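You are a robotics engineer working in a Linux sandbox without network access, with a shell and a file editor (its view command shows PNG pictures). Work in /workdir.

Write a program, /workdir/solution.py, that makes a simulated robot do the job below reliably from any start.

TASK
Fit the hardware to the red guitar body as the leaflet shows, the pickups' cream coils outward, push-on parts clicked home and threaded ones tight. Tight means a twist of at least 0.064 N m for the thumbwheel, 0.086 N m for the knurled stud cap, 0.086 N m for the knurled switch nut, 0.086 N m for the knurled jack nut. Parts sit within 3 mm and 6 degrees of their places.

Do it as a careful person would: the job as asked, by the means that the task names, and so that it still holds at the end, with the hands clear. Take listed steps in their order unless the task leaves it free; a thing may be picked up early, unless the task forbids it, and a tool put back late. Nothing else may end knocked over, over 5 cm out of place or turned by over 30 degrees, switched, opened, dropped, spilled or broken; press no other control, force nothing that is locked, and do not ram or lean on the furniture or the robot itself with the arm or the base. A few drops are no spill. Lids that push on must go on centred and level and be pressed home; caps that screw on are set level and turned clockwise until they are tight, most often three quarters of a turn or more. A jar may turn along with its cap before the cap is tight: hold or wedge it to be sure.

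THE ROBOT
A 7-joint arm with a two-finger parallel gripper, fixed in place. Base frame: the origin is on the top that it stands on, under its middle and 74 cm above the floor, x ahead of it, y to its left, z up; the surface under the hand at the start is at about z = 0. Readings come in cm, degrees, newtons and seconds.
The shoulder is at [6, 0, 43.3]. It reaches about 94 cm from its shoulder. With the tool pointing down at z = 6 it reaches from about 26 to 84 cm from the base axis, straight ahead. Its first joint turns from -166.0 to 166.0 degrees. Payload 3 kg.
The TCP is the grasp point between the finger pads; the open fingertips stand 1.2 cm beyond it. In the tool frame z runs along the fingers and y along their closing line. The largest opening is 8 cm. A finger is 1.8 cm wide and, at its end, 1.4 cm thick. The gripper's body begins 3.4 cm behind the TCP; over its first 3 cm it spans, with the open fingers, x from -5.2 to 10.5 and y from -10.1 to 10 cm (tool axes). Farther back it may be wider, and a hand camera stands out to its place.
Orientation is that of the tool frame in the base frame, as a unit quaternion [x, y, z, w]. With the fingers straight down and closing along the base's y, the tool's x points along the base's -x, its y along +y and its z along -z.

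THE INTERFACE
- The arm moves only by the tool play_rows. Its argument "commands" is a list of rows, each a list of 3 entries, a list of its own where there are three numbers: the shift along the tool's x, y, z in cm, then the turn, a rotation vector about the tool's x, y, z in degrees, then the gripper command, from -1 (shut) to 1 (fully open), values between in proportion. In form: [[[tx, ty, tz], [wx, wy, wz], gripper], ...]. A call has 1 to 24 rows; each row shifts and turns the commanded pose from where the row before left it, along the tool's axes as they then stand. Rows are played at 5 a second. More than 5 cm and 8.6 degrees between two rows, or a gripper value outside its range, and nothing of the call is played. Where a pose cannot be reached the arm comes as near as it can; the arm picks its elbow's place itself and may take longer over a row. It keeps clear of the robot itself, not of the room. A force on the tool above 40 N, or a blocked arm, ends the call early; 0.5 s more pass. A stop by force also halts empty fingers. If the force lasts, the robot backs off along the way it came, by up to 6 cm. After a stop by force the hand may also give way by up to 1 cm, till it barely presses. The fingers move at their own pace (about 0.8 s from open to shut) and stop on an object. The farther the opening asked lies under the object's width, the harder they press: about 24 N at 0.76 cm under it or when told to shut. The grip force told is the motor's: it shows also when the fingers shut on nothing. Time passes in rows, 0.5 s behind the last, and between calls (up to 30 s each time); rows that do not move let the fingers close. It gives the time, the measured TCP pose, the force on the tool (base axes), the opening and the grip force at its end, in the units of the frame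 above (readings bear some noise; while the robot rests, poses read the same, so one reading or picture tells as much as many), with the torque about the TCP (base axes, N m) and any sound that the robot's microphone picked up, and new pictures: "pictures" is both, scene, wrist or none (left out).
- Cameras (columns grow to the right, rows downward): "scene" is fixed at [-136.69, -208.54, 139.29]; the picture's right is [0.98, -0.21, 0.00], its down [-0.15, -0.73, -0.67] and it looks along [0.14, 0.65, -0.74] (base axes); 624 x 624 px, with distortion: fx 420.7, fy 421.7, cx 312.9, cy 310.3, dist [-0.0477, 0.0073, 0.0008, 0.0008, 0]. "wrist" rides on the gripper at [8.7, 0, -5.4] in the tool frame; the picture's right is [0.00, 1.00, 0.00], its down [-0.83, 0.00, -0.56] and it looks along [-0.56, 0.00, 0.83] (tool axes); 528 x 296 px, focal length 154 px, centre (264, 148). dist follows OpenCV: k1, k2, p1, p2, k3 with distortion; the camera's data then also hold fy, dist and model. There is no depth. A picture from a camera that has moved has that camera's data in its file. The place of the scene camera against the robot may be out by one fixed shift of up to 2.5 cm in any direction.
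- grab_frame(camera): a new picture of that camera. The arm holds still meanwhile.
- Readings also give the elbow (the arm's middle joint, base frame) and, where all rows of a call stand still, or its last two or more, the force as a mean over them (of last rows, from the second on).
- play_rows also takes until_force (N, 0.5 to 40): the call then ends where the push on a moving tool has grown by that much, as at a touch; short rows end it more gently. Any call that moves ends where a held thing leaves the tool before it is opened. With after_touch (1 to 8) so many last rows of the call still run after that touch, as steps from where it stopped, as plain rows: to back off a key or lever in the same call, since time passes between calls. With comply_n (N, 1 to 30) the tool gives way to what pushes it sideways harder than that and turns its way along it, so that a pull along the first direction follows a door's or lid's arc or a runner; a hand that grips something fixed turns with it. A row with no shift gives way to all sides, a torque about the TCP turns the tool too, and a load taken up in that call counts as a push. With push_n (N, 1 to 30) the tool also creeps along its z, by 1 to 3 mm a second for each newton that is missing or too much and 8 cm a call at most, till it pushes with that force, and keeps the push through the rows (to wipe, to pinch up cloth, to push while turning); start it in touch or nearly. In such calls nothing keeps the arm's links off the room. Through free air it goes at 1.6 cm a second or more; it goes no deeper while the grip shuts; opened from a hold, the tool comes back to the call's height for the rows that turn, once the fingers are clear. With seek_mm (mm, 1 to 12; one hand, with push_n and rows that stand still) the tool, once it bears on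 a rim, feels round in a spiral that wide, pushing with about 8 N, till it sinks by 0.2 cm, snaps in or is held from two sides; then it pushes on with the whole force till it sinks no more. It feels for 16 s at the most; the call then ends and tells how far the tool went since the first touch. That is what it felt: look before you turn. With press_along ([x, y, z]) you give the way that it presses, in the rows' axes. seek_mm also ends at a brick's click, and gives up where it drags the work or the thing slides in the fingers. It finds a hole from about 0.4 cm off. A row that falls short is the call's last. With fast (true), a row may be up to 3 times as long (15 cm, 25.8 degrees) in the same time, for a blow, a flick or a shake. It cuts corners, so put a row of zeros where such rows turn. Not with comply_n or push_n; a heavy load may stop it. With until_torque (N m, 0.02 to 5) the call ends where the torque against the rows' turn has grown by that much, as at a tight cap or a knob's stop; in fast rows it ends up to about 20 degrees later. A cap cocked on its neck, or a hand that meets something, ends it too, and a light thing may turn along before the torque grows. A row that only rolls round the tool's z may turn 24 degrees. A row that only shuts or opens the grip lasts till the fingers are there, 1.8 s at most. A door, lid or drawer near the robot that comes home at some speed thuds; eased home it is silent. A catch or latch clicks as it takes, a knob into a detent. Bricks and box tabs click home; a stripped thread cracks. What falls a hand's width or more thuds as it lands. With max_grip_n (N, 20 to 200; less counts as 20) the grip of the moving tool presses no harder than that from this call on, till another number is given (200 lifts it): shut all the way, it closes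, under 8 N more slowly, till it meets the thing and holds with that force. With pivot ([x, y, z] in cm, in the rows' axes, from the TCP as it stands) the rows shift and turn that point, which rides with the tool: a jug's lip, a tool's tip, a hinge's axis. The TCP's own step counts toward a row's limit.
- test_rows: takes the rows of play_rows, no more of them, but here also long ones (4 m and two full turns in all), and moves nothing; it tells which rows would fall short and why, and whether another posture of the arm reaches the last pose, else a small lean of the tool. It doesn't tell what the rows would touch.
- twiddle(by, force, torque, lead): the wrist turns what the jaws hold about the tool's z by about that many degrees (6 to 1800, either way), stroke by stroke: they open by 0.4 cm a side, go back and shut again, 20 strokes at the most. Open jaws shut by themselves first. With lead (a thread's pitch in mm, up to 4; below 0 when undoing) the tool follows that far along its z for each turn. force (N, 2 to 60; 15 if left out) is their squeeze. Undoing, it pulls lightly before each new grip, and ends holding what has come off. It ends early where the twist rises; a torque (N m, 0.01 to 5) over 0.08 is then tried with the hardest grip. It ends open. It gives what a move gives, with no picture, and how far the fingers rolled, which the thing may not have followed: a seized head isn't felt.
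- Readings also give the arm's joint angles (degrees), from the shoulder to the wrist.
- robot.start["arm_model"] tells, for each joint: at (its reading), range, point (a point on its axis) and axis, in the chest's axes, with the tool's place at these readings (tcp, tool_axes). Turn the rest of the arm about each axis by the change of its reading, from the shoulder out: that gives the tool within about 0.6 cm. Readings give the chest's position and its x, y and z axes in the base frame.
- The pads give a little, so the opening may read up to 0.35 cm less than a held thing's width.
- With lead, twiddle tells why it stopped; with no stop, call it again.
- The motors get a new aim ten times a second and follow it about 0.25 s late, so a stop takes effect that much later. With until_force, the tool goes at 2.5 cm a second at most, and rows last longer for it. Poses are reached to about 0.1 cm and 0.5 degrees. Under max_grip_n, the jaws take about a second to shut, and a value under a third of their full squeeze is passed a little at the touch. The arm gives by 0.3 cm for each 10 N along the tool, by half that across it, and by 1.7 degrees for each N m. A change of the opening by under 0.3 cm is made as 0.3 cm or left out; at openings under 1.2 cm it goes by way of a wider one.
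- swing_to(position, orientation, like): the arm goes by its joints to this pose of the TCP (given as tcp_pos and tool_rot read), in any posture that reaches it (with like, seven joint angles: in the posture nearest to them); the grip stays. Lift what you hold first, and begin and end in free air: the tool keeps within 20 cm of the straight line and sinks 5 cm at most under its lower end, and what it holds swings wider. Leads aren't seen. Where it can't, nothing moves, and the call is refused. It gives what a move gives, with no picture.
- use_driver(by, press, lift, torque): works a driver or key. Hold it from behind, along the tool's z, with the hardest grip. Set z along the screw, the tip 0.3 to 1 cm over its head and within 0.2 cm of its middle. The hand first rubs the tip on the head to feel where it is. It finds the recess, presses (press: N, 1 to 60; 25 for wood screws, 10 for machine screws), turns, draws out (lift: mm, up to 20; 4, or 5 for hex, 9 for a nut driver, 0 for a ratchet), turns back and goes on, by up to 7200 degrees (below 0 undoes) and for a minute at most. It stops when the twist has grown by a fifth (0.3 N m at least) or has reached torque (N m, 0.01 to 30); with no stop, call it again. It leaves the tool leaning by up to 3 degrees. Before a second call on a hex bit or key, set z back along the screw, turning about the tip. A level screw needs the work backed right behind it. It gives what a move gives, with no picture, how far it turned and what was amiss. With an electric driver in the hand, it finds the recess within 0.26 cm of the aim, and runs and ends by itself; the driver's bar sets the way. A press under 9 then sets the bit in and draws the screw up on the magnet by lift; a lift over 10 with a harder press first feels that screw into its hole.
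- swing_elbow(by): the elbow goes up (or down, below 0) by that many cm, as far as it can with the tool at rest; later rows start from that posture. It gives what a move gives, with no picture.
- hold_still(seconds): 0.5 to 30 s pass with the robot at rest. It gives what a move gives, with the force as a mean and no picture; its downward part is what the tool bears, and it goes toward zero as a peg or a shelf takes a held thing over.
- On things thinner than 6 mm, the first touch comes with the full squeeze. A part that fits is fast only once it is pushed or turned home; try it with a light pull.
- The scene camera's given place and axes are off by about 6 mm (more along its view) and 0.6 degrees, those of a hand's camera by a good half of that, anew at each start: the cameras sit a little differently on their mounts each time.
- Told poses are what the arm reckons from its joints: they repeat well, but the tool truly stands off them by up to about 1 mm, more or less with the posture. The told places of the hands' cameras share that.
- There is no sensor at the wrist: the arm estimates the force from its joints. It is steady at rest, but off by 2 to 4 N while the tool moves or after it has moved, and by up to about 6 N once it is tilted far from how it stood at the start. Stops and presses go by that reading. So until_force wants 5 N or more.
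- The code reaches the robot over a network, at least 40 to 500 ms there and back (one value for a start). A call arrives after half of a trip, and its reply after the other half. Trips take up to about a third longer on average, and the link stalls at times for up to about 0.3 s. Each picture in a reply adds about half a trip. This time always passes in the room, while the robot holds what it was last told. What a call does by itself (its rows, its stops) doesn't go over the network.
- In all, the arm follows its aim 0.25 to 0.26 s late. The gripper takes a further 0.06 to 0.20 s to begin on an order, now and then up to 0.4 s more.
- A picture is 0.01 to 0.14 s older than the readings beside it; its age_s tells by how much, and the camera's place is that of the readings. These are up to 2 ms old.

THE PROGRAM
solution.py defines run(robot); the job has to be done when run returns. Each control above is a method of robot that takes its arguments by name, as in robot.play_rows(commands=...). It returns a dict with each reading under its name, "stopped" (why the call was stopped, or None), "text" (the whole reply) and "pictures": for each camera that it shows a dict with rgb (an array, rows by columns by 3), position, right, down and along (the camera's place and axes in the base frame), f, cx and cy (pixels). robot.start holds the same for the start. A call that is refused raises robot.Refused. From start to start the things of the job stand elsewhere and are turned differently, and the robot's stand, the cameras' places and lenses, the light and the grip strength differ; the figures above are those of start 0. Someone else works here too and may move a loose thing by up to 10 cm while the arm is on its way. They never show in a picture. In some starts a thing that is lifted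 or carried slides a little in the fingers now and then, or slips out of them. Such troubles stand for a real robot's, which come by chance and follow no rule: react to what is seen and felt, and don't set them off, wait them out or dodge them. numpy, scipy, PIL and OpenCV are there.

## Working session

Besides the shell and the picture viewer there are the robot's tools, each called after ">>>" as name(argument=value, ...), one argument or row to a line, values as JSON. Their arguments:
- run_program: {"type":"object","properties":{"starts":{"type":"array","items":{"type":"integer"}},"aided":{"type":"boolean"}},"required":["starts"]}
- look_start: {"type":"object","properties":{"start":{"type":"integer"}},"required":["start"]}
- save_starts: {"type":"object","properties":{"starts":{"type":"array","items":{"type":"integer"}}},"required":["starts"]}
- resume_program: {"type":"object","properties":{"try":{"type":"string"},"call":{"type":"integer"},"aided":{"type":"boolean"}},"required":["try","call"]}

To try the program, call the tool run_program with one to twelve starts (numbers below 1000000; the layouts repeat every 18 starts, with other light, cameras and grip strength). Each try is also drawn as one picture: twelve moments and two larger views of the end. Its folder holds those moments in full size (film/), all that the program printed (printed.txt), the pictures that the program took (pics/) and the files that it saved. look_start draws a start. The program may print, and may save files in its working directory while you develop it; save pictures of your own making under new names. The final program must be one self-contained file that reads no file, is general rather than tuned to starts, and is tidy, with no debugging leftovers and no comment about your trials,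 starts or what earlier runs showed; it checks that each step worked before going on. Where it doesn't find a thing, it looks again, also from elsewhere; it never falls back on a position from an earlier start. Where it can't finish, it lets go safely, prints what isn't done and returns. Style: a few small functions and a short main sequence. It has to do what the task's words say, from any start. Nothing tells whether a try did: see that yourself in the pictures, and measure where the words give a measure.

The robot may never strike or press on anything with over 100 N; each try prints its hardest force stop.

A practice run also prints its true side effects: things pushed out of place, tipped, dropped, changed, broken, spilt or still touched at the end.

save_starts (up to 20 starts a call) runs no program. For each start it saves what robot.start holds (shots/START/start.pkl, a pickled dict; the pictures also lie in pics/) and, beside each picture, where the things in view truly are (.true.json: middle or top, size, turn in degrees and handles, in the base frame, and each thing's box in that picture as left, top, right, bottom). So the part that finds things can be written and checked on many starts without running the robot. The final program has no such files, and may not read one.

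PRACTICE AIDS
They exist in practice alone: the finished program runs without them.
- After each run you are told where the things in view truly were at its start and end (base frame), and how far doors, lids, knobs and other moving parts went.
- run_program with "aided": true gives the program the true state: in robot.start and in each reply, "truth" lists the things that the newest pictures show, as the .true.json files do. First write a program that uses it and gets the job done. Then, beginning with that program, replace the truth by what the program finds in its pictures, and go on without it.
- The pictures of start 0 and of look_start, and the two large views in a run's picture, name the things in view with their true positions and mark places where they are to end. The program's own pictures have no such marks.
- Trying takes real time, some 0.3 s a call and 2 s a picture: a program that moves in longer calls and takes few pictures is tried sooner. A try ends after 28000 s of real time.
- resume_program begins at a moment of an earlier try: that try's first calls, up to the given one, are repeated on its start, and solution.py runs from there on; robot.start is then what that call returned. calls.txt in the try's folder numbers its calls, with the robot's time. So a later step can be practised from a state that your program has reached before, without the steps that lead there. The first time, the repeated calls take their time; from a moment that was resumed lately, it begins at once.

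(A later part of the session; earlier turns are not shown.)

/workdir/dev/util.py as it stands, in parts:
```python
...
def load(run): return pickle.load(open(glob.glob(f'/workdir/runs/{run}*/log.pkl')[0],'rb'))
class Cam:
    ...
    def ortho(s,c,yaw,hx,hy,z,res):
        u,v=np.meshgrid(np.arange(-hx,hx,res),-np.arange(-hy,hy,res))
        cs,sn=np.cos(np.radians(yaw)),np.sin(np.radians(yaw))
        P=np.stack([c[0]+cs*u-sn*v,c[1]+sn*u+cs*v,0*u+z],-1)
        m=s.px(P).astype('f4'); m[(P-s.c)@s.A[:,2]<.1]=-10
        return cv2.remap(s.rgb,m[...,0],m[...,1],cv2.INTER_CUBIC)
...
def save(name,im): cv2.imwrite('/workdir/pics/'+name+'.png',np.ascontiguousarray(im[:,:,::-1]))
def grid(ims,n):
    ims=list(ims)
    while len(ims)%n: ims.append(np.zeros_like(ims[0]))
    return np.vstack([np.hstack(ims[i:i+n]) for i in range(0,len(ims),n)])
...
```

View /workdir/pics/m.png

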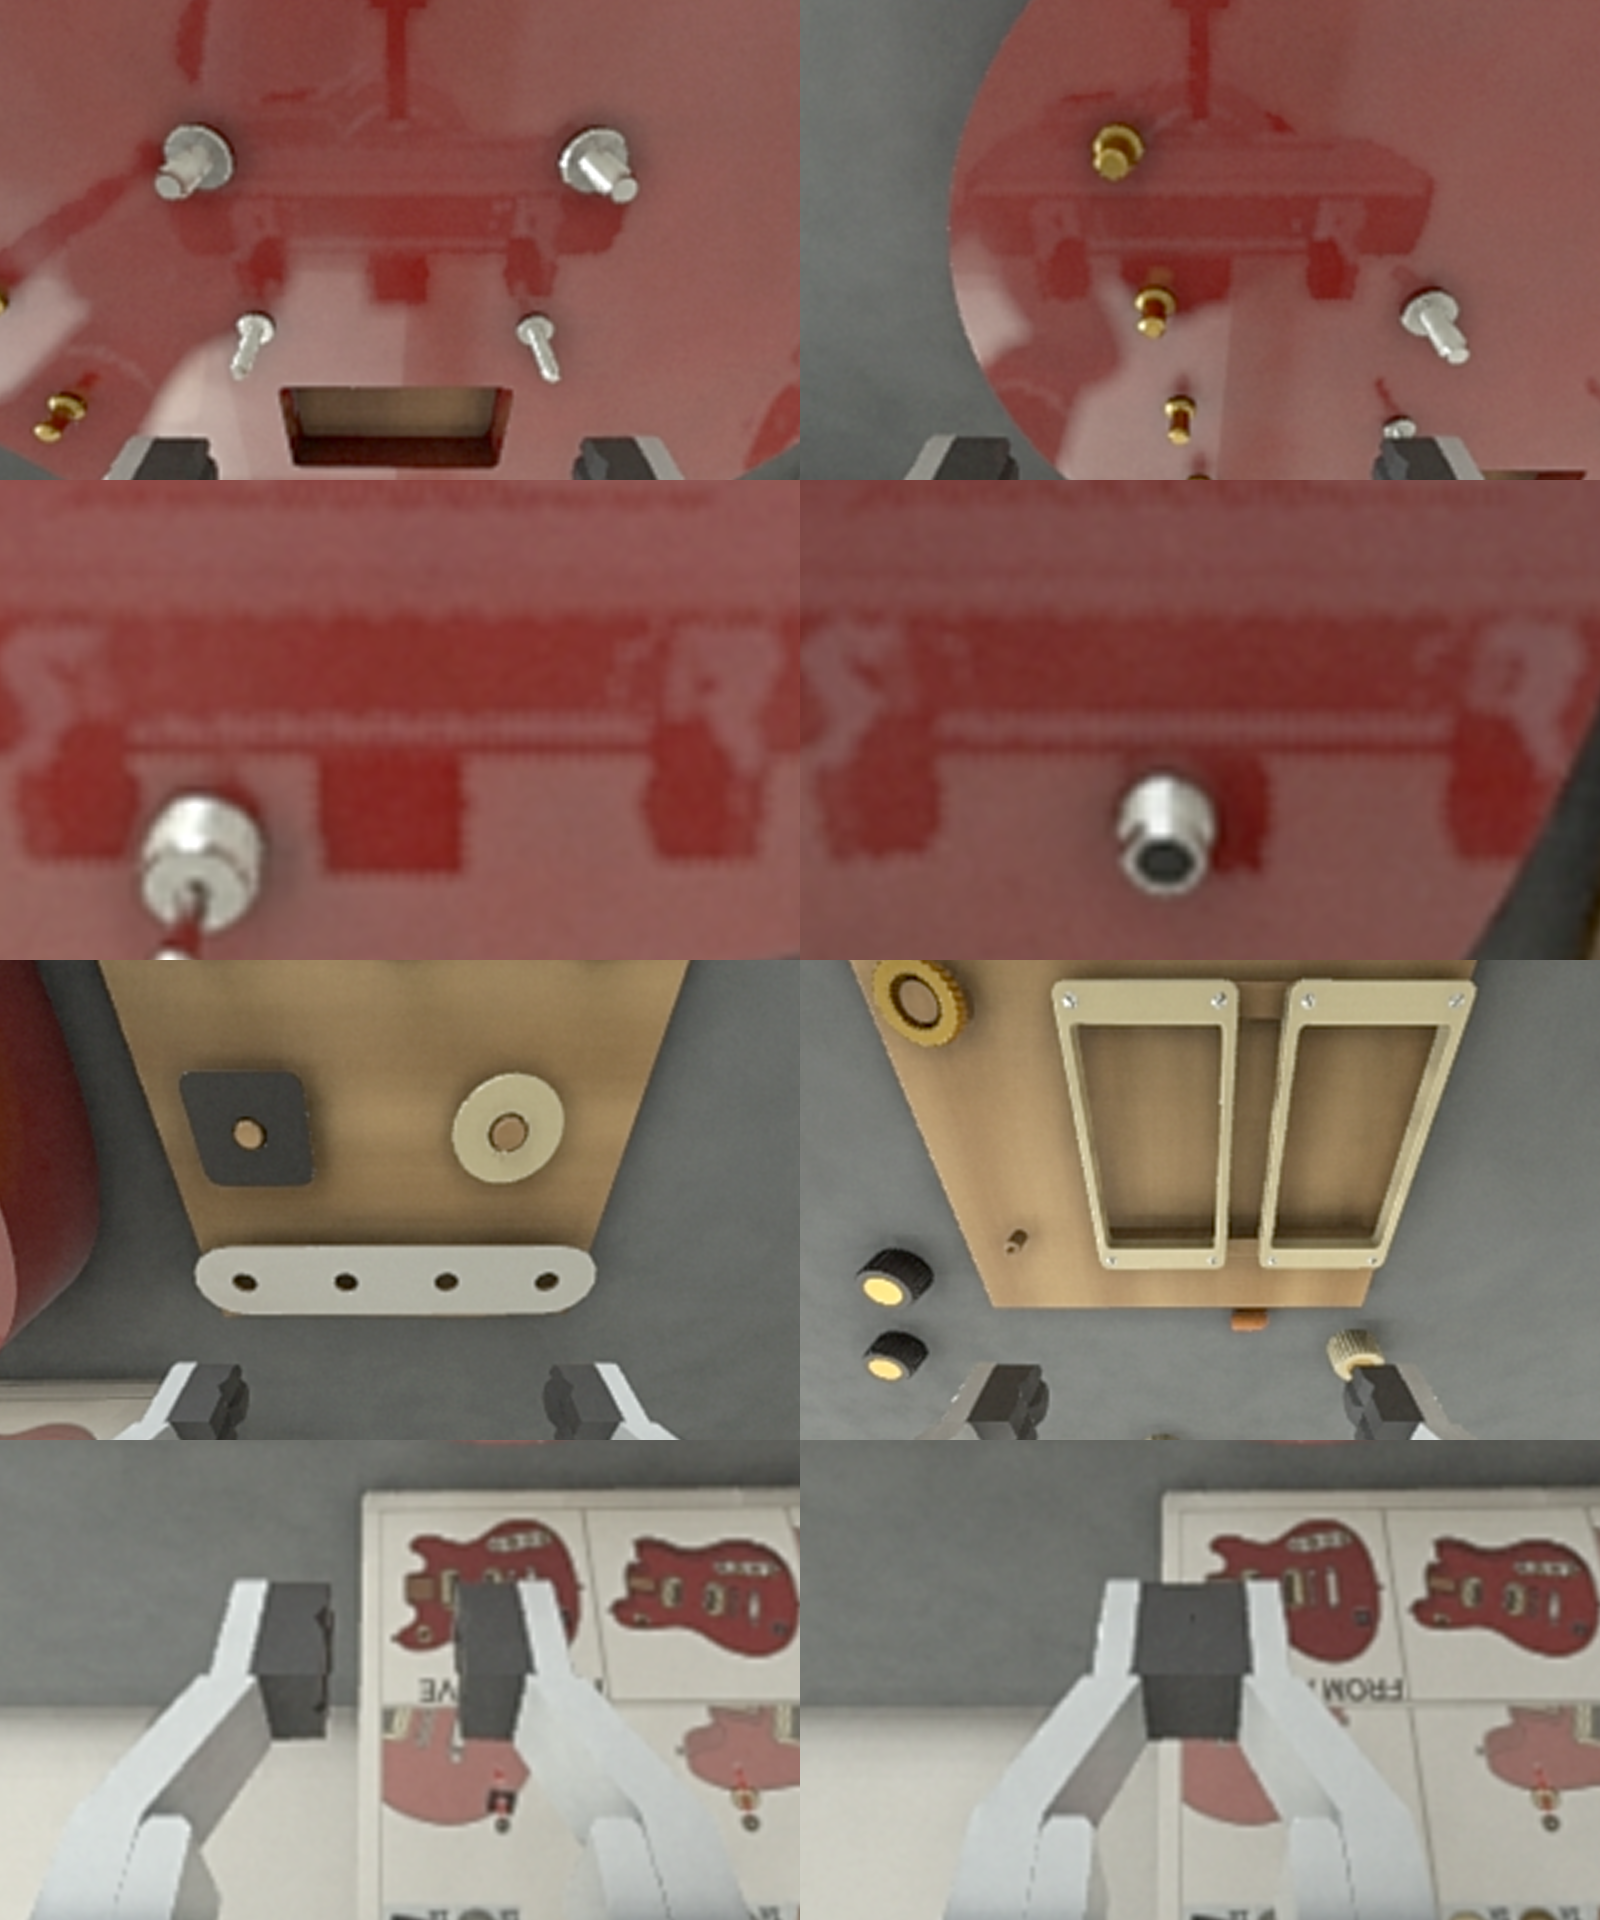

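```bash
cd /workdir; ls; cat dev/base1.py; cat dev/util.py
```

```text
dev
pics
runs
shots
solution.py
start0
import numpy as np, cv2, pickle, time
from scipy.spatial.transform import Rotation as Rot
np.set_printoptions(precision=2, suppress=True, linewidth=200)

_log = open('dbg.txt', 'w')
def dbg(*a): print(*a, file=_log, flush=True)
SHOULDER = np.array([6.0, 0.0, 43.3])
LIMITS = np.array([[-164, 164], [-99, 99], [-164, 164], [6, 174], [-164, 164], [-33, 179], [-209, 119]], float)
UPPER, FORE, KNEE, WRIST, HAND = 31.6, 38.4, 8.25, 8.8, 20.7
CAM = np.array([8.7, 0, -5.4])

def rz(a):
    c, s = np.cos(np.radians(a)), np.sin(np.radians(a))
    return np.array([[c, -s, 0], [s, c, 0], [0, 0, 1]])
def ry(a):
    c, s = np.cos(np.radians(a)), np.sin(np.radians(a))
    return np.array([[c, 0, s], [0, 1, 0], [-s, 0, c]])
def rx(a):
    c, s = np.cos(np.radians(a)), np.sin(np.radians(a))
    return np.array([[1, 0, 0], [0, c, -s], [0, s, c]])
def wrap(a, period=360.0):
    return (a + period / 2) % period - period / 2
def down(yaw=0.0, pitch=0.0):
    return rz(yaw) @ ry(180 - pitch)

def forward(q):
    R3 = rz(q[0]) @ ry(q[1]) @ rz(q[2])
    elbow = SHOULDER + R3 @ [KNEE, 0, UPPER]
    R4 = R3 @ ry(q[3])
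    wrist = elbow + R4 @ [-KNEE, 0, FORE]
    R6 = R4 @ rz(q[4]) @ ry(q[5])
    return wrist + R6 @ [-WRIST, 0, HAND], R6 @ rz(q[6]), elbow, wrist

def inverse(p, R, q7):
    R6 = R @ rz(-q7)
    d = SHOULDER - (p - R6 @ [-WRIST, 0, HAND])
    L, a, b = np.linalg.norm(d), np.hypot(UPPER, KNEE), np.hypot(FORE, KNEE)
    c = (a * a + b * b - L * L) / (2 * a * b)
    if abs(c) >= 1: return []
    q4 = 180 - np.degrees(np.arccos(c)) + np.degrees(np.arctan2(KNEE, UPPER) + np.arctan2(KNEE, FORE))
    d4 = -ry(-q4) @ [KNEE, 0, UPPER] - [-KNEE, 0, FORE]
    d6 = R6.T @ d
    if abs(d6[1]) >= abs(d4[0]): return []
    out = []
    s5 = np.degrees(np.arcsin(-d6[1] / d4[0]))
    for q5 in (s5, wrap(180 - s5)):
        d5 = rz(-q5) @ d4
        q6 = wrap(np.degrees(np.arctan2(d5[0], d5[2]) - np.arctan2(d6[0], d6[2])) - 73) + 73
        R3 = R6 @ ry(-q6) @ rz(-q5) @ ry(-q4)
        q1 = np.degrees(np.arctan2(R3[1, 2], R3[0, 2])); q2 = np.degrees(np.arccos(np.clip(R3[2, 2], -1, 1)))
        q3 = np.degrees(np.arctan2(R3[2, 1], -R3[2, 0]))
        for sh in ((q1, q2, q3), (wrap(q1 + 180), -q2, wrap(q3 + 180))):
            q = np.array([*sh, q4, q5, q6, q7])
            if margin(q) > 0: out.append(q)
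    return out
def margin(q):
    return min((q - LIMITS[:, 0]).min(), (LIMITS[:, 1] - q).min())
def postures(p, R, step=4):
    return [q for q7 in np.arange(-204, 116, step) for q in inverse(np.array(p, float), R, q7)]
def cost(q):
    m = np.minimum(q - LIMITS[:, 0], LIMITS[:, 1] - q)
    _, _, e, w = forward(q)
    return (100 / (m + 1)).sum() + abs(q[2]) * 0.05 + abs(q[4]) * 0.02 + max(0, 20 - np.hypot(w[0] - 6, w[1])) * 2 + max(0, 55 - e[2]) * 0.3

class Arm:
    def __init__(s, robot):
        s.r = robot; s.last = robot.start; s.g = 1.0; s.n = 0; s.log = []
    @property
    def p(s): return np.array(s.last['tcp_pos'], float)
    @property
    def q(s): return np.array(s.last['joint angles'], float)
    @property
    def R(s): return Rot.from_quat(s.last['tool_rot']).as_matrix()
    def play(s, rows, **kw):
        s.last = s.r.play_rows(commands=rows, **kw); return s.last
    def move(s, p, R=None, step=4.5, **kw):
        p = np.array(p, float); p0, R0 = s.p, s.R
        if R is None: R = R0
        w = Rot.from_matrix(R0.T @ R).as_rotvec()
        n = int(max(1, np.ceil(np.linalg.norm(p - p0) / step), np.ceil(np.degrees(np.linalg.norm(w)) / 8)))
        rows = []
        for i in range(n):
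            Ri = R0 @ Rot.from_rotvec(w * i / n).as_matrix()
            rows.append([(Ri.T @ (p - p0) / n).tolist(), np.degrees(w / n).tolist(), s.g])
        for i in range(0, n, 24):
            s.play(rows[i:i + 24], **kw)
            if s.last['stopped']: dbg('stopped', s.last['stopped']); break
        return s.last
    def swing(s, p, R, near=0.02):
        qs = postures(p, R)
        if not qs: dbg('no posture', p); return False
        q = min(qs, key=lambda q: cost(q) + near * np.abs(q - s.q).sum())
        t0 = s.last['clock']
        try:
            s.last = s.r.swing_to(position=list(map(float, p)), orientation=Rot.from_matrix(R).as_quat().tolist(), like=q.tolist())
        except s.r.Refused as e:
            dbg('refused', np.array(p), q, e); return False
        dbg('swing', np.array(p), q, '->', s.q, s.p, round(s.last['clock'] - t0, 1), s.last['stopped'])
        return True
    def shot(s, tag=''):
        r = s.r.grab_frame(camera='wrist')
        pic = r['pictures']['wrist']
        s.log.append(dict(pic=pic, tag=tag, tcp=s.p, R=s.R, q=s.q, truth=r.get('truth'), width=s.last['width']))
        return pic
    def save(s):
        pickle.dump(s.log, open('log.pkl', 'wb'))
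import os; os.environ["OPENBLAS_NUM_THREADS"]="1"
import pickle,numpy as np,cv2,glob,json
from scipy.spatial.transform import Rotation as Rot
from scipy.optimize import least_squares
np.set_printoptions(precision=2, suppress=True, linewidth=200)
def survey(s): return pickle.load(open(glob.glob(f'/workdir/runs/00[67]_start{s}/log.pkl')[0],'rb'))
def load(run): return pickle.load(open(glob.glob(f'/workdir/runs/{run}*/log.pkl')[0],'rb'))
class Cam:
    def __init__(s,pic,e=np.zeros(6)):
        A=np.c_[pic['right'],pic['down'],pic['along']]
        U,_,V=np.linalg.svd(A);A=U@V
        s.c=pic['position']+A@e[:3]; s.A=A@Rot.from_rotvec(np.radians(e[3:6])).as_matrix()
        s.f=pic['f']*(1+(e[6] if len(e)>6 else 0)); s.o=np.array([pic['cx'],pic['cy']])-.5; s.rgb=pic['rgb']
    def px(s,P):
        Q=(np.asarray(P)-s.c)@s.A
        return Q[...,:2]/Q[...,2:]*s.f+s.o
    def ray(s,uv):
        uv=np.asarray(uv,float)
        d=np.concatenate([(uv-s.o)/s.f,np.ones(uv.shape[:-1]+(1,))],-1)@s.A.T
        return d/np.linalg.norm(d,axis=-1,keepdims=True)
    def at(s,uv,z):
        d=s.ray(uv); return s.c+d*((z-s.c[2])/d[...,2:])
    def ortho(s,c,yaw,hx,hy,z,res):
        u,v=np.meshgrid(np.arange(-hx,hx,res),-np.arange(-hy,hy,res))
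        cs,sn=np.cos(np.radians(yaw)),np.sin(np.radians(yaw))
        P=np.stack([c[0]+cs*u-sn*v,c[1]+sn*u+cs*v,0*u+z],-1)
        m=s.px(P).astype('f4'); m[(P-s.c)@s.A[:,2]<.1]=-10
        return cv2.remap(s.rgb,m[...,0],m[...,1],cv2.INTER_CUBIC)
def tri(cams,uvs):
    M=np.zeros((3,3));b=np.zeros(3)
    for c,uv in zip(cams,uvs):
        d=c.ray(uv);Q=np.eye(3)-np.outer(d,d);M+=Q;b+=Q@c.c
    return np.linalg.solve(M,b)
def save(name,im): cv2.imwrite('/workdir/pics/'+name+'.png',np.ascontiguousarray(im[:,:,::-1]))
def grid(ims,n):
    ims=list(ims)
    while len(ims)%n: ims.append(np.zeros_like(ims[0]))
    return np.vstack([np.hstack(ims[i:i+n]) for i in range(0,len(ims),n)])
def siftcal(L,nf=6):
    sift=cv2.SIFT_create(contrastThreshold=.02)
    F=[]
    for l in L:
        g=cv2.cvtColor(l['pic']['rgb'],cv2.COLOR_RGB2GRAY);m=np.full(g.shape,255,'u1');m[185:,70:460]=0;m[255:]=0
        k,d=sift.detectAndCompute(g,m);F.append((np.array([x.pt for x in k])-.25,d))
    M=[]
    for i in range(len(L)):
        for j in range(i):
            if F[i][1] is None or F[j][1] is None or len(F[j][1])<2: continue
            mm=[(a.queryIdx,a.trainIdx) for a,b in cv2.BFMatcher().knnMatch(F[i][1],F[j][1],2) if a.distance<.75*b.distance]
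            if len(mm)>2 and np.linalg.norm(L[i]['pic']['position']-L[j]['pic']['position'])>3:
                mm=np.array(mm);M.append((i,j,F[i][0][mm[:,0]],F[j][0][mm[:,1]]))
    def res(e):
        C=[Cam(l['pic'],e) for l in L];out=[]
        for i,j,a,b in M:
            r1,r2=C[i].ray(a),C[j].ray(b);t=C[j].c-C[i].c
            n1=np.cross(t,r1);n2=np.cross(t,r2)
            out.append((n1*r2).sum(1)/np.sqrt((n1**2).sum(1)+(n2**2).sum(1))*154)
        return np.concatenate(out)
    e=np.zeros(nf)
    for sc in (2,2,1,1,.5,.5,.3,.3,.3,.3):
        f=res(e);J=np.stack([(res(e+1e-4*d)-f)/1e-4 for d in np.eye(nf)],1);w=1/(1+(f/sc)**2)**2
        e=e-np.linalg.solve(J.T@(J*w[:,None])+.5*np.eye(nf),J.T@(w*f)+.5*e)
    g=abs(f)<1
    return e,g.sum(),f[g].std()
```

View /workdir/start0/pics/000_wrist.png

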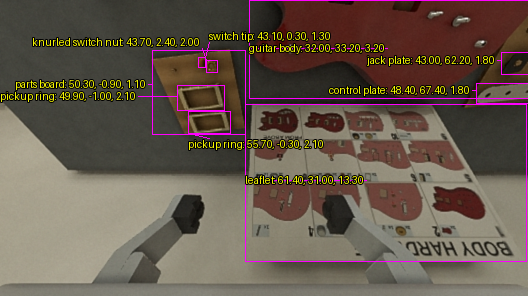

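```bash
cd /workdir/dev; ls . ../pics ../runs; python -c "
from util import *
L=load('008')
for i,l in enumerate(L): print(i,l['tag'],l['tcp'],l['pic']['position'],l['width'])
t=L[0]['truth'];print(type(t));print(json.dumps(t)[:3000])
save('a',grid([l['pic']['rgb'] for l in L[:6]],2))
T=json.load(open('truth.json'));print(T['14'])
"
```

```text
.:
E.pkl
base0.py
base1.py
kin.py
layouts.py
leaf.py
leaf2.py
t.py
truth.json
util.py

../pics:
leaf0.png
leaf1.png
leaf2.png
m.png

../runs:
002_start1
003_start3
004_start3
005_start3
006_start0
006_start1
006_start2
006_start3
006_start4
006_start5
006_start6
006_start7
006_start8
007_start10
007_start11
007_start12
007_start13
007_start14
007_start15
007_start16
007_start17
007_start9
008_start14
0 body [41.79 -5.28 20.74] [35.48  0.6  26.12] 8.01
1 body [38.49 -6.9  20.84] [38.15  1.75 26.17] 8.01
2 body [35.02 -5.64 20.79] [40.89  0.69 26.13] 8.01
3 body [33.47 -2.25 20.79] [42.11 -1.93 26.16] 8.01
4 body [43.14 -1.92 20.84] [34.45 -2.22 26.15] 8.01
5 body [41.57  1.48 20.81] [35.66 -4.84 26.15] 8.01
6 post [46.74 -1.75  8.75] [40.4   4.13 14.09] 8.01
7 post [42.55 -1.89  8.8 ] [48.45  4.47 14.15] 8.01
8 post [46.45  2.44  8.8 ] [40.61 -3.99 14.1 ] 8.01
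9 post [42.39  2.25  8.84] [48.69 -3.64 14.11] 8.01
10 post [37.94  7.83  8.73] [43.87 14.16 14.07] 8.01
11 post [42.05 12.14  8.76] [36.14  5.81 14.1 ] 8.01
12 post [37.74 12.01  8.74] [44.13  6.13 14.08] 8.01
13 post [ 38.95 -23.26   8.73] [ 32.63 -17.33  14.09] 8.01
14 post [ 37.3  -24.09   8.69] [ 35.77 -15.58  14.03] 8.01
15 post [ 39.73 -21.81   8.76] [ 31.15 -20.28  14.06] 8.01
16 post [57.22  0.81  8.76] [50.9   6.71 14.09] 8.01
17 post [55.02 -0.18  8.87] [55.    8.48 14.17] 8.01
18 post [57.99  2.7   8.8 ] [49.33  2.78 14.09] 8.01
19 post [ 37.15 -11.98   8.76] [30.82 -6.05 14.03] 8.01
20 post [ 32.98 -12.04   8.79] [38.86 -5.64 14.13] 8.01
21 post [37.02 -7.83  8.86] [ 31.11 -14.16  14.17] 8.01
22 boardB [69.14  9.33  8.5 ] [62.99 15.37 13.82] 8.01
23 boardB [70.51 12.41  8.42] [61.8  12.4  13.74] 8.01
24 boardB [69.16 15.44  8.43] [63.    9.31 13.73] 8.01
25 boardB [66.08 16.71  8.45] [66.07  8.08 13.79] 8.01
26 tailpiece [63.07 26.31  4.68] [54.54 27.86  9.99] 8.01
27 tailpiece [62.49 29.09  4.63] [55.36 24.05  9.89] 8.01
28 tailpiece [60.21 30.44  4.61] [58.71 21.92  9.95] 8.01
29 bridge [43.7  27.26  4.58] [35.2  28.69  9.96] 8.01
30 bridge [43.17 29.91  4.59] [36.06 24.9   9.89] 8.01
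31 bridge [40.92 31.38  4.63] [39.38 22.84  9.88] 8.01
32 cap [52.95 28.17  4.61] [44.4  29.64  9.91] 8.01
33 cap [52.41 30.74  4.62] [45.29 25.73  9.92] 8.01
34 cap [50.08 32.13  4.54] [48.51 23.61  9.91] 8.01
35 boardA [ 18.89 -36.46   8.55] [ 25.21 -30.52  13.86] 8.01
36 boardA [ 21.85 -37.86   8.61] [ 22.17 -29.22  13.96] 8.01
37 boardA [ 24.99 -36.57   8.61] [ 19.1  -30.25  13.88] 8.01
38 boardA [ 26.31 -33.68   8.62] [ 17.65 -33.27  13.94] 8.01
39 tip [ 20.12 -43.32   4.11] [ 12.47 -39.25   9.45] 8.01
40 tip [ 17.95 -45.14   4.05] [ 15.39 -36.77   9.39] 8.01
41 tip [ 15.25 -44.82   4.07] [ 19.37 -37.16   9.35] 8.01
42 knob [  7.79 -48.     4.58] [  0.14 -43.93   9.92] 8.01
43 knob [  5.73 -49.77   4.66] [  3.21 -41.45   9.97] 8.01
44 knob [  3.08 -49.47   4.55] [  7.17 -41.82   9.86] 8.01
45 knob [ 11.43 -29.94   4.54] [  3.77 -25.83   9.9 ] 8.01
46 knob [  9.34 -31.71   4.57] [  6.85 -23.42   9.94] 8.01
47 knob [  6.67 -31.42   4.55] [ 10.72 -23.75   9.89] 8.01
48 pickup [-13.33 -18.88   7.  ] [ -7.33 -12.59  12.31] 8.01
49 pickup [-14.44 -16.33  11.65] [ -5.78 -16.18  17.  ] 8.01
50 finger [ 30.   -24.96  18.03] [ 23.93 -18.85  23.36] 6.0
51 finger [ 30.   -24.96  18.03] [ 23.93 -18.85  23.36] 4.0
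52 finger [ 30.   -24.96  18.03] [ 23.93 -18.85  23.36] 2.01
53 finger [ 30.   -24.96  18.02] [ 23.93 -18.84  23.35] 1.0
54 finger [ 30.   -24.96  18.02] [ 23.93 -18.84  23.35] 0.0
<class 'list'>
[{"name": "guitar body", "centre": [39.1, -5.6, 3.2], "size": [43.0, 32.5, 6.3], "yaw": -133.0, "tilt": 0, "foot_top_z": [0.0, 6.3]}, {"name": "pickup", "centre": [6.1, -18.3, 1.2], "size": [3.8, 6.9, 2.3], "yaw": 144.0, "tilt": 0, "foot_top_z": [0.0, 2.3]}, {"name": "pickup", "centre": [-10.9, -16.3, 1.2], "size": [3.8, 6.9, 2.3], "yaw": -44.0, "tilt": 0, "foot_top_z": [0.0, 2.3]}, {"name": "tailpiece", "centre": [59.6, 27.0, 0.7], "size": [10.0, 1.7, 1.4], "yaw": 169.0, "tilt": 0, "foot_top_z": [0.0, 1.4]}, {"name": "control plate", "centre": [70.0, 8.5, 1.8], "size": [15.8, 3.4, 0.2], "yaw": -135.0, "tilt": 0, "foot_top_z": [1.7, 1.9]}, {"name": "switch disc", "centre": [68.2, 15.2, 1.8], "size": [3.4, 3.4, 0.2], "yaw": -135.0, "tilt": 0, "foot_top_z": [1.7, 1.9]}, {"name": "jack plate", "centre": [62.6, 9.5, 1.8], "size": [3.6, 3.6, 0.2], "yaw": -135.0, "tilt": 0, "foot_top_z": [1.7, 1.9]}, {"name": "pickup ring", "centre": [21.1, -32.7, 2.1], "size": [4.6, 8.9, 0.7], "yaw": -47.0, "tilt": 0, "foot_top_z": [1.7, 2.4]}, {"name": "pickup ring", "centre": [25.1, -37.0, 2.1], "size": [4.6, 8.9, 0.7], "yaw": -47.0, "tilt": 0, "foot_top_z": [1.7, 2.4]}, {"name": "thumbwheel", "centre": [65.4, 20.1, 1.9], "size": [1.8, 1.8, 0.4], "yaw": -135.0, "tilt": 0, "foot_top_z": [1.7, 2.1]}, {"name": "thumbwheel", "centre": [61.9, 16.6, 1.9], "size": [1.8, 1.8, 0.4], "yaw": -135.0, "tilt": 0, "foot_top_z": [1.7, 2.1]}, {"name": "tone knob", "centre": [19.1, -47.4, 0.7], "size": [2.4, 2.4, 1.4], "yaw": -95.0, "tilt": 0, "foot_top_z": [0.0, 1.5]}, {"name": "knurled switch nut", "centre": [20.1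, -25.7, 2.0], "size": [2.0, 2.0, 0.6], "yaw": -137.0, "tilt": 0, "foot_top_z": [1.7, 2.3]}, {"name": "switch tip", "centre": [17.0, -41.7, 0.5], "size": [1.0, 1.0, 1.7], "yaw": -118.0, "tilt": 85, "foot_top_z": [-0.3, 1.2]}, {"name": "knurled jack nut", "centre": [58.3, 13.1, 2.0], "size": [1.7, 1.7, 0.6], "yaw": -135.0, "tilt": 0, "foot_top_z": [1.7, 2.3]}, {"name": "leaflet", "centre": [59.9, -27.3, 13.3], "size": [42.0, 19.3, 26.5], "yaw": -134.0, "tilt": 0, "foot_top_z": [0.0, 26.5]}]
[{'name': 'guitar body', 'centre': [39.1, -5.6, 3.2], 'size': [43.0, 32.5, 6.3], 'yaw': -133.0, 'tilt': 0, 'foot_top_z': [0.0, 6.3]}, {'name': 'pickup', 'centre': [6.1, -18.3, 1.2], 'size': [3.8, 6.9, 2.3], 'yaw': 144.0, 'tilt': 0, 'foot_top_z': [0.0, 2.3]}, {'name': 'pickup', 'centre': [-10.9, -16.3, 1.2], 'size': [3.8, 6.9, 2.3], 'yaw': -44.0, 'tilt': 0, 'foot_top_z': [0.0, 2.3]}, {'name': 'tailpiece', 'centre': [59.6, 27.0, 0.7], 'size': [10.0, 1.7, 1.4], 'yaw': 169.0, 'tilt': 0, 'foot_top_z': [0.0, 1.4]}, {'name': 'saddle bridge', 'centre': [40.3, 27.9, 0.7], 'size': [8.6, 1.2, 1.3], 'yaw': -15.0, 'tilt': 0, 'foot_top_z': [0.0, 1.3]}, {'name': 'control plate', 'centre': [70.0, 8.5, 1.8], 'size': [15.8, 3.4, 0.2], 'yaw': -135.0, 'tilt': 0, 'foot_top_z': [1.7, 1.9]}, {'name': 'switch disc', 'centre': [68.2, 15.2, 1.8], 'size': [3.4, 3.4, 0.2], 'yaw': -135.0, 'tilt': 0, 'foot_top_z': [1.7, 1.9]}, {'name': 'jack plate', 'centre': [62.6, 9.5, 1.8], 'size': [3.6, 3.6, 0.2], 'yaw': -135.0, 'tilt': 0, 'foot_top_z': [1.7, 1.9]}, {'name': 'pickup ring', 'centre': [21.1, -32.7, 2.1], 'size': [4.6, 8.9, 0.7], 'yaw': -47.0, 'tilt': 0, 'foot_top_z': [1.7, 2.4]}, {'name': 'pickup ring', 'centre': [25.1, -37.0, 2.1], 'size': [4.6, 8.9, 0.7], 'yaw': -47.0, 'tilt': 0, 'foot_top_z': [1.7, 2.4]}, {'name':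 'knurled stud cap', 'centre': [49.5, 28.7, 0.6], 'size': [1.6, 1.6, 1.2], 'yaw': -33.0, 'tilt': 0, 'foot_top_z': [0.0, 1.3]}, {'name': 'knurled stud cap', 'centre': [43.7, 37.3, 0.6], 'size': [1.6, 1.6, 1.2], 'yaw': 21.0, 'tilt': 0, 'foot_top_z': [0.0, 1.3]}, {'name': 'knurled jack nut', 'centre': [58.3, 13.1, 2.0], 'size': [1.7, 1.7, 0.6], 'yaw': -135.0, 'tilt': 0, 'foot_top_z': [1.7, 2.3]}, {'name': 'parts board', 'centre': [66.1, 12.4, 1.1], 'size': [16.0, 17.0, 2.1], 'yaw': -135.0, 'tilt': 0, 'foot_top_z': [0.0, 2.1]}, {'name': 'volume knob', 'centre': [8.3, -28.3, 0.7], 'size': [2.4, 2.4, 1.4], 'yaw': 167.0, 'tilt': 0, 'foot_top_z': [0.0, 1.5]}, {'name': 'tone knob', 'centre': [4.7, -46.4, 0.7], 'size': [2.4, 2.4, 1.4], 'yaw': 35.0, 'tilt': 0, 'foot_top_z': [0.0, 1.5]}, {'name': 'volume knob', 'centre': [3.0, -30.1, 0.7], 'size': [2.4, 2.4, 1.4], 'yaw': -11.0, 'tilt': 0, 'foot_top_z': [0.0, 1.5]}, {'name': 'tone knob', 'centre': [19.1, -47.4, 0.7], 'size': [2.4, 2.4, 1.4], 'yaw': -95.0, 'tilt': 0, 'foot_top_z': [0.0, 1.5]}, {'name': 'knurled switch nut', 'centre': [20.1, -25.7, 2.0], 'size': [2.0, 2.0, 0.6], 'yaw': -137.0, 'tilt': 0, 'foot_top_z': [1.7, 2.3]}, {'name': 'switch tip', 'centre': [17.0, -41.7, 0.5], 'size': [1.0, 1.0, 1.7], 'yaw': -118.0, 'tilt': 85, 'foot_top_z': [-0.3, 1.2]}, {'name': 'parts board', 'centre': [21.4, -33.0, 1.1], 'size': [16.0, 17.0, 2.1], 'yaw': -137.0, 'tilt': 0, 'foot_top_z': [0.0, 2.1]}, {'name': 'thumbwheel', 'centre': [61.9, 16.6, 1.9], 'size': [1.8, 1.8, 0.4], 'yaw': -135.0, 'tilt': 0, 'foot_top_z': [1.7, 2.1]}, {'name': 'thumbwheel', 'centre': [65.4, 20.1, 1.9], 'size': [1.8, 1.8, 0.4], 'yaw': -135.0, 'tilt': 0, 'foot_top_z': [1.7, 2.1]}, {'name': 'leaflet', 'centre': [59.9, -27.3, 13.3], 'size': [42.0, 19.3, 26.5], 'yaw': -134.0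, 'tilt': 0, 'foot_top_z': [0.0, 26.5]}]
```

View /workdir/pics/a.png

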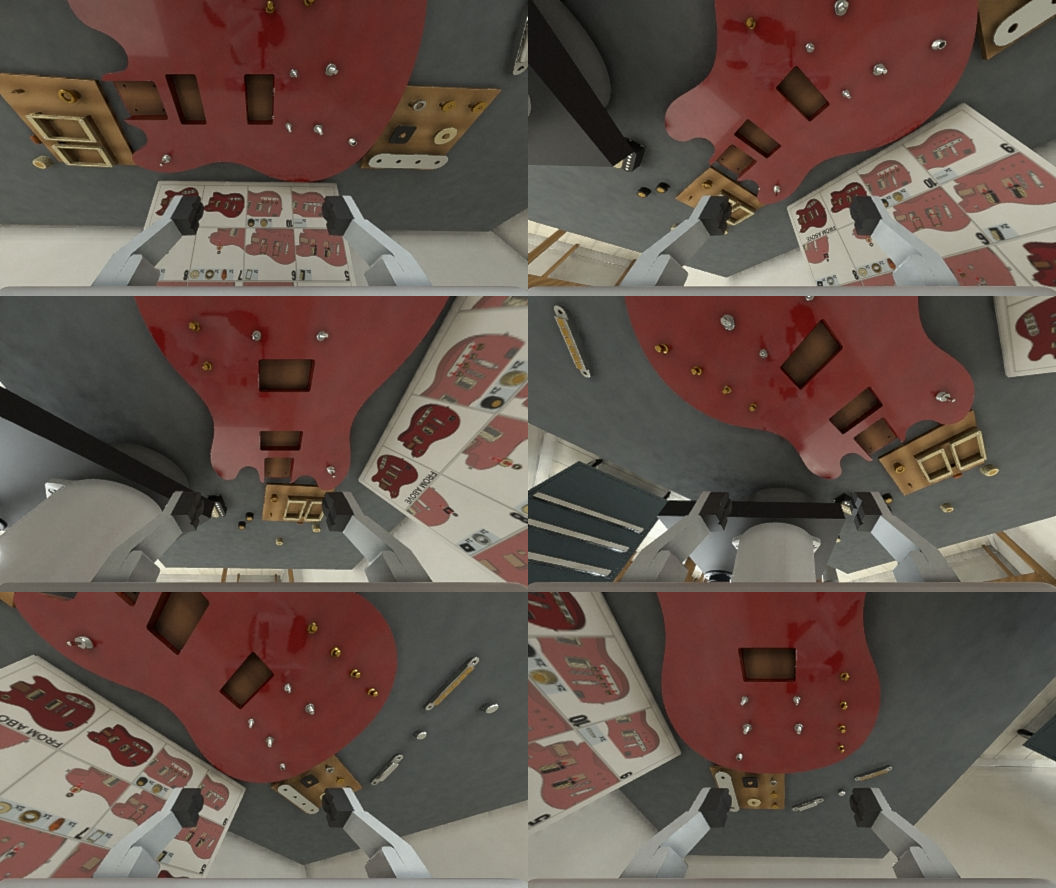

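```bash
cd /workdir/dev; cat > m1.py <<'E'
from util import *
L=load('008')
e=np.array([0.08,-0.09,0.16,-0.29,0.02,0])
c=np.array([39.1,-5.6]);yaw=-133
# top height by photo-consistency of redness
def red(im):
    f=im.astype('f4');return (f[...,0]-f[...,1])/(f.sum(-1)+30)
for z in np.arange(3.6,4.9,.1):
    O=[Cam(l['pic'],e).ortho(c,yaw,22,17,z,.1) for l in L[:6]]
    r=np.stack([red(o) for o in O]);v=np.stack([o.sum(-1)>0 for o in O])
    sub=(slice(120,220),slice(180,380))
    m=(r*v).sum(0)/np.maximum(v.sum(0),1);d=(((r-m)**2)*v).sum(0)/np.maximum(v.sum(0),1)
    print(round(z,2),d[sub].mean()*1e4)
O=[Cam(l['pic'],e).ortho(c,yaw,23,18,4.2,.09) for l in L[:6]]
save('a',grid(O,3))
E
python m1.py
```

```text
3.6 11.438272236115946
3.7 11.536001338897693
3.8 11.79919189528508
3.9 12.161410946546585
4.0 12.505288408100142
4.1 12.756148389482746
4.2 13.314243147166097
4.3 13.939584600407317
4.4 14.644193847460135
4.5 15.210720132792865
4.6 15.884105235942103
4.7 16.541463483623183
4.8 17.24804625041996
4.9 17.78070955520284
```

View /workdir/pics/a.png

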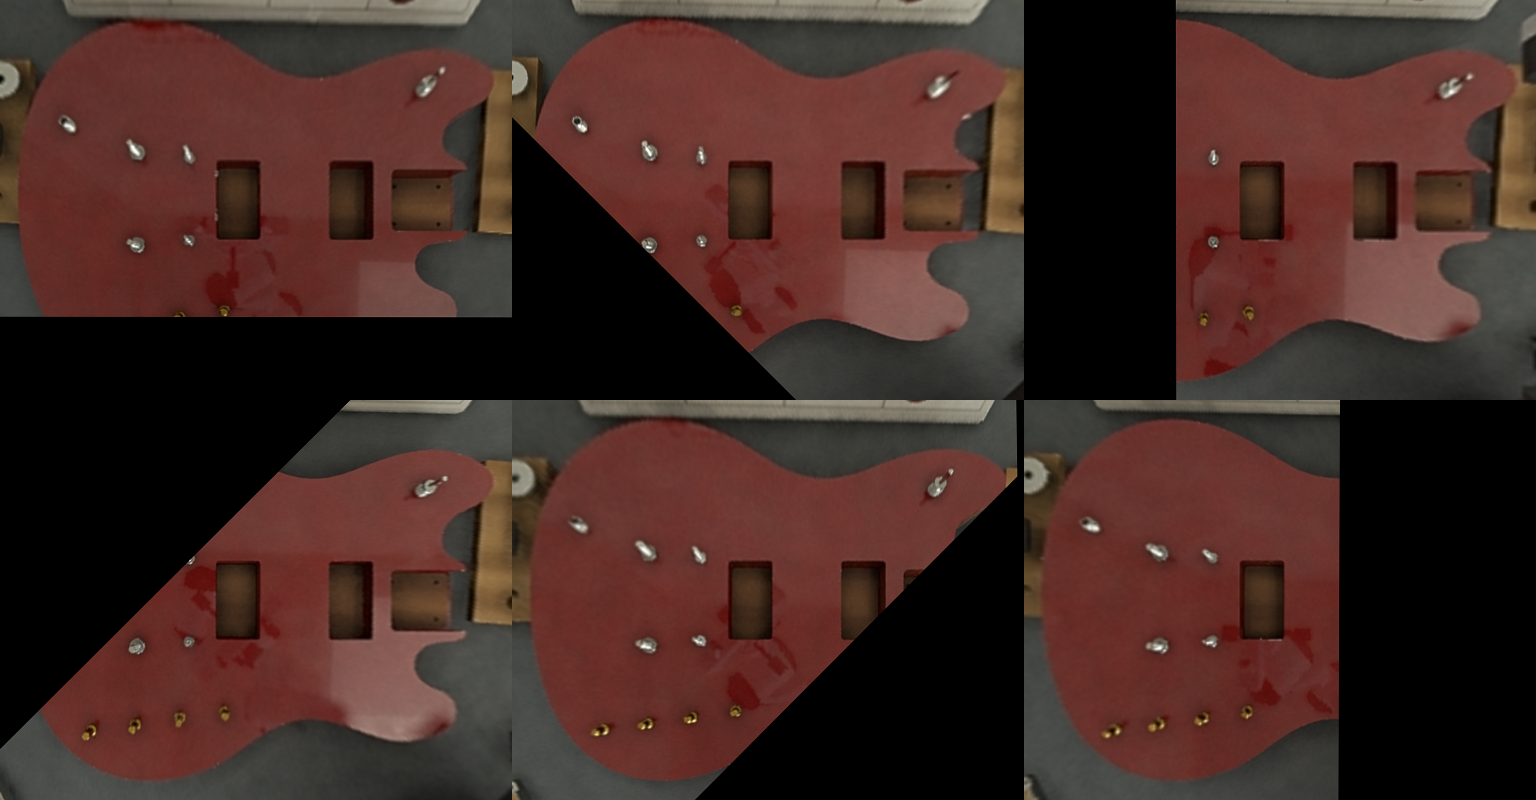

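```bash
cd /workdir/dev; cat > m1.py <<'E'
from util import *
L=load('008')
e=np.array([0.08,-0.09,0.16,-0.29,0.02,0])
save('a',grid([l['pic']['rgb'] for l in L[6:22]],3))
E
python m1.py
```

```text
(no output)
```

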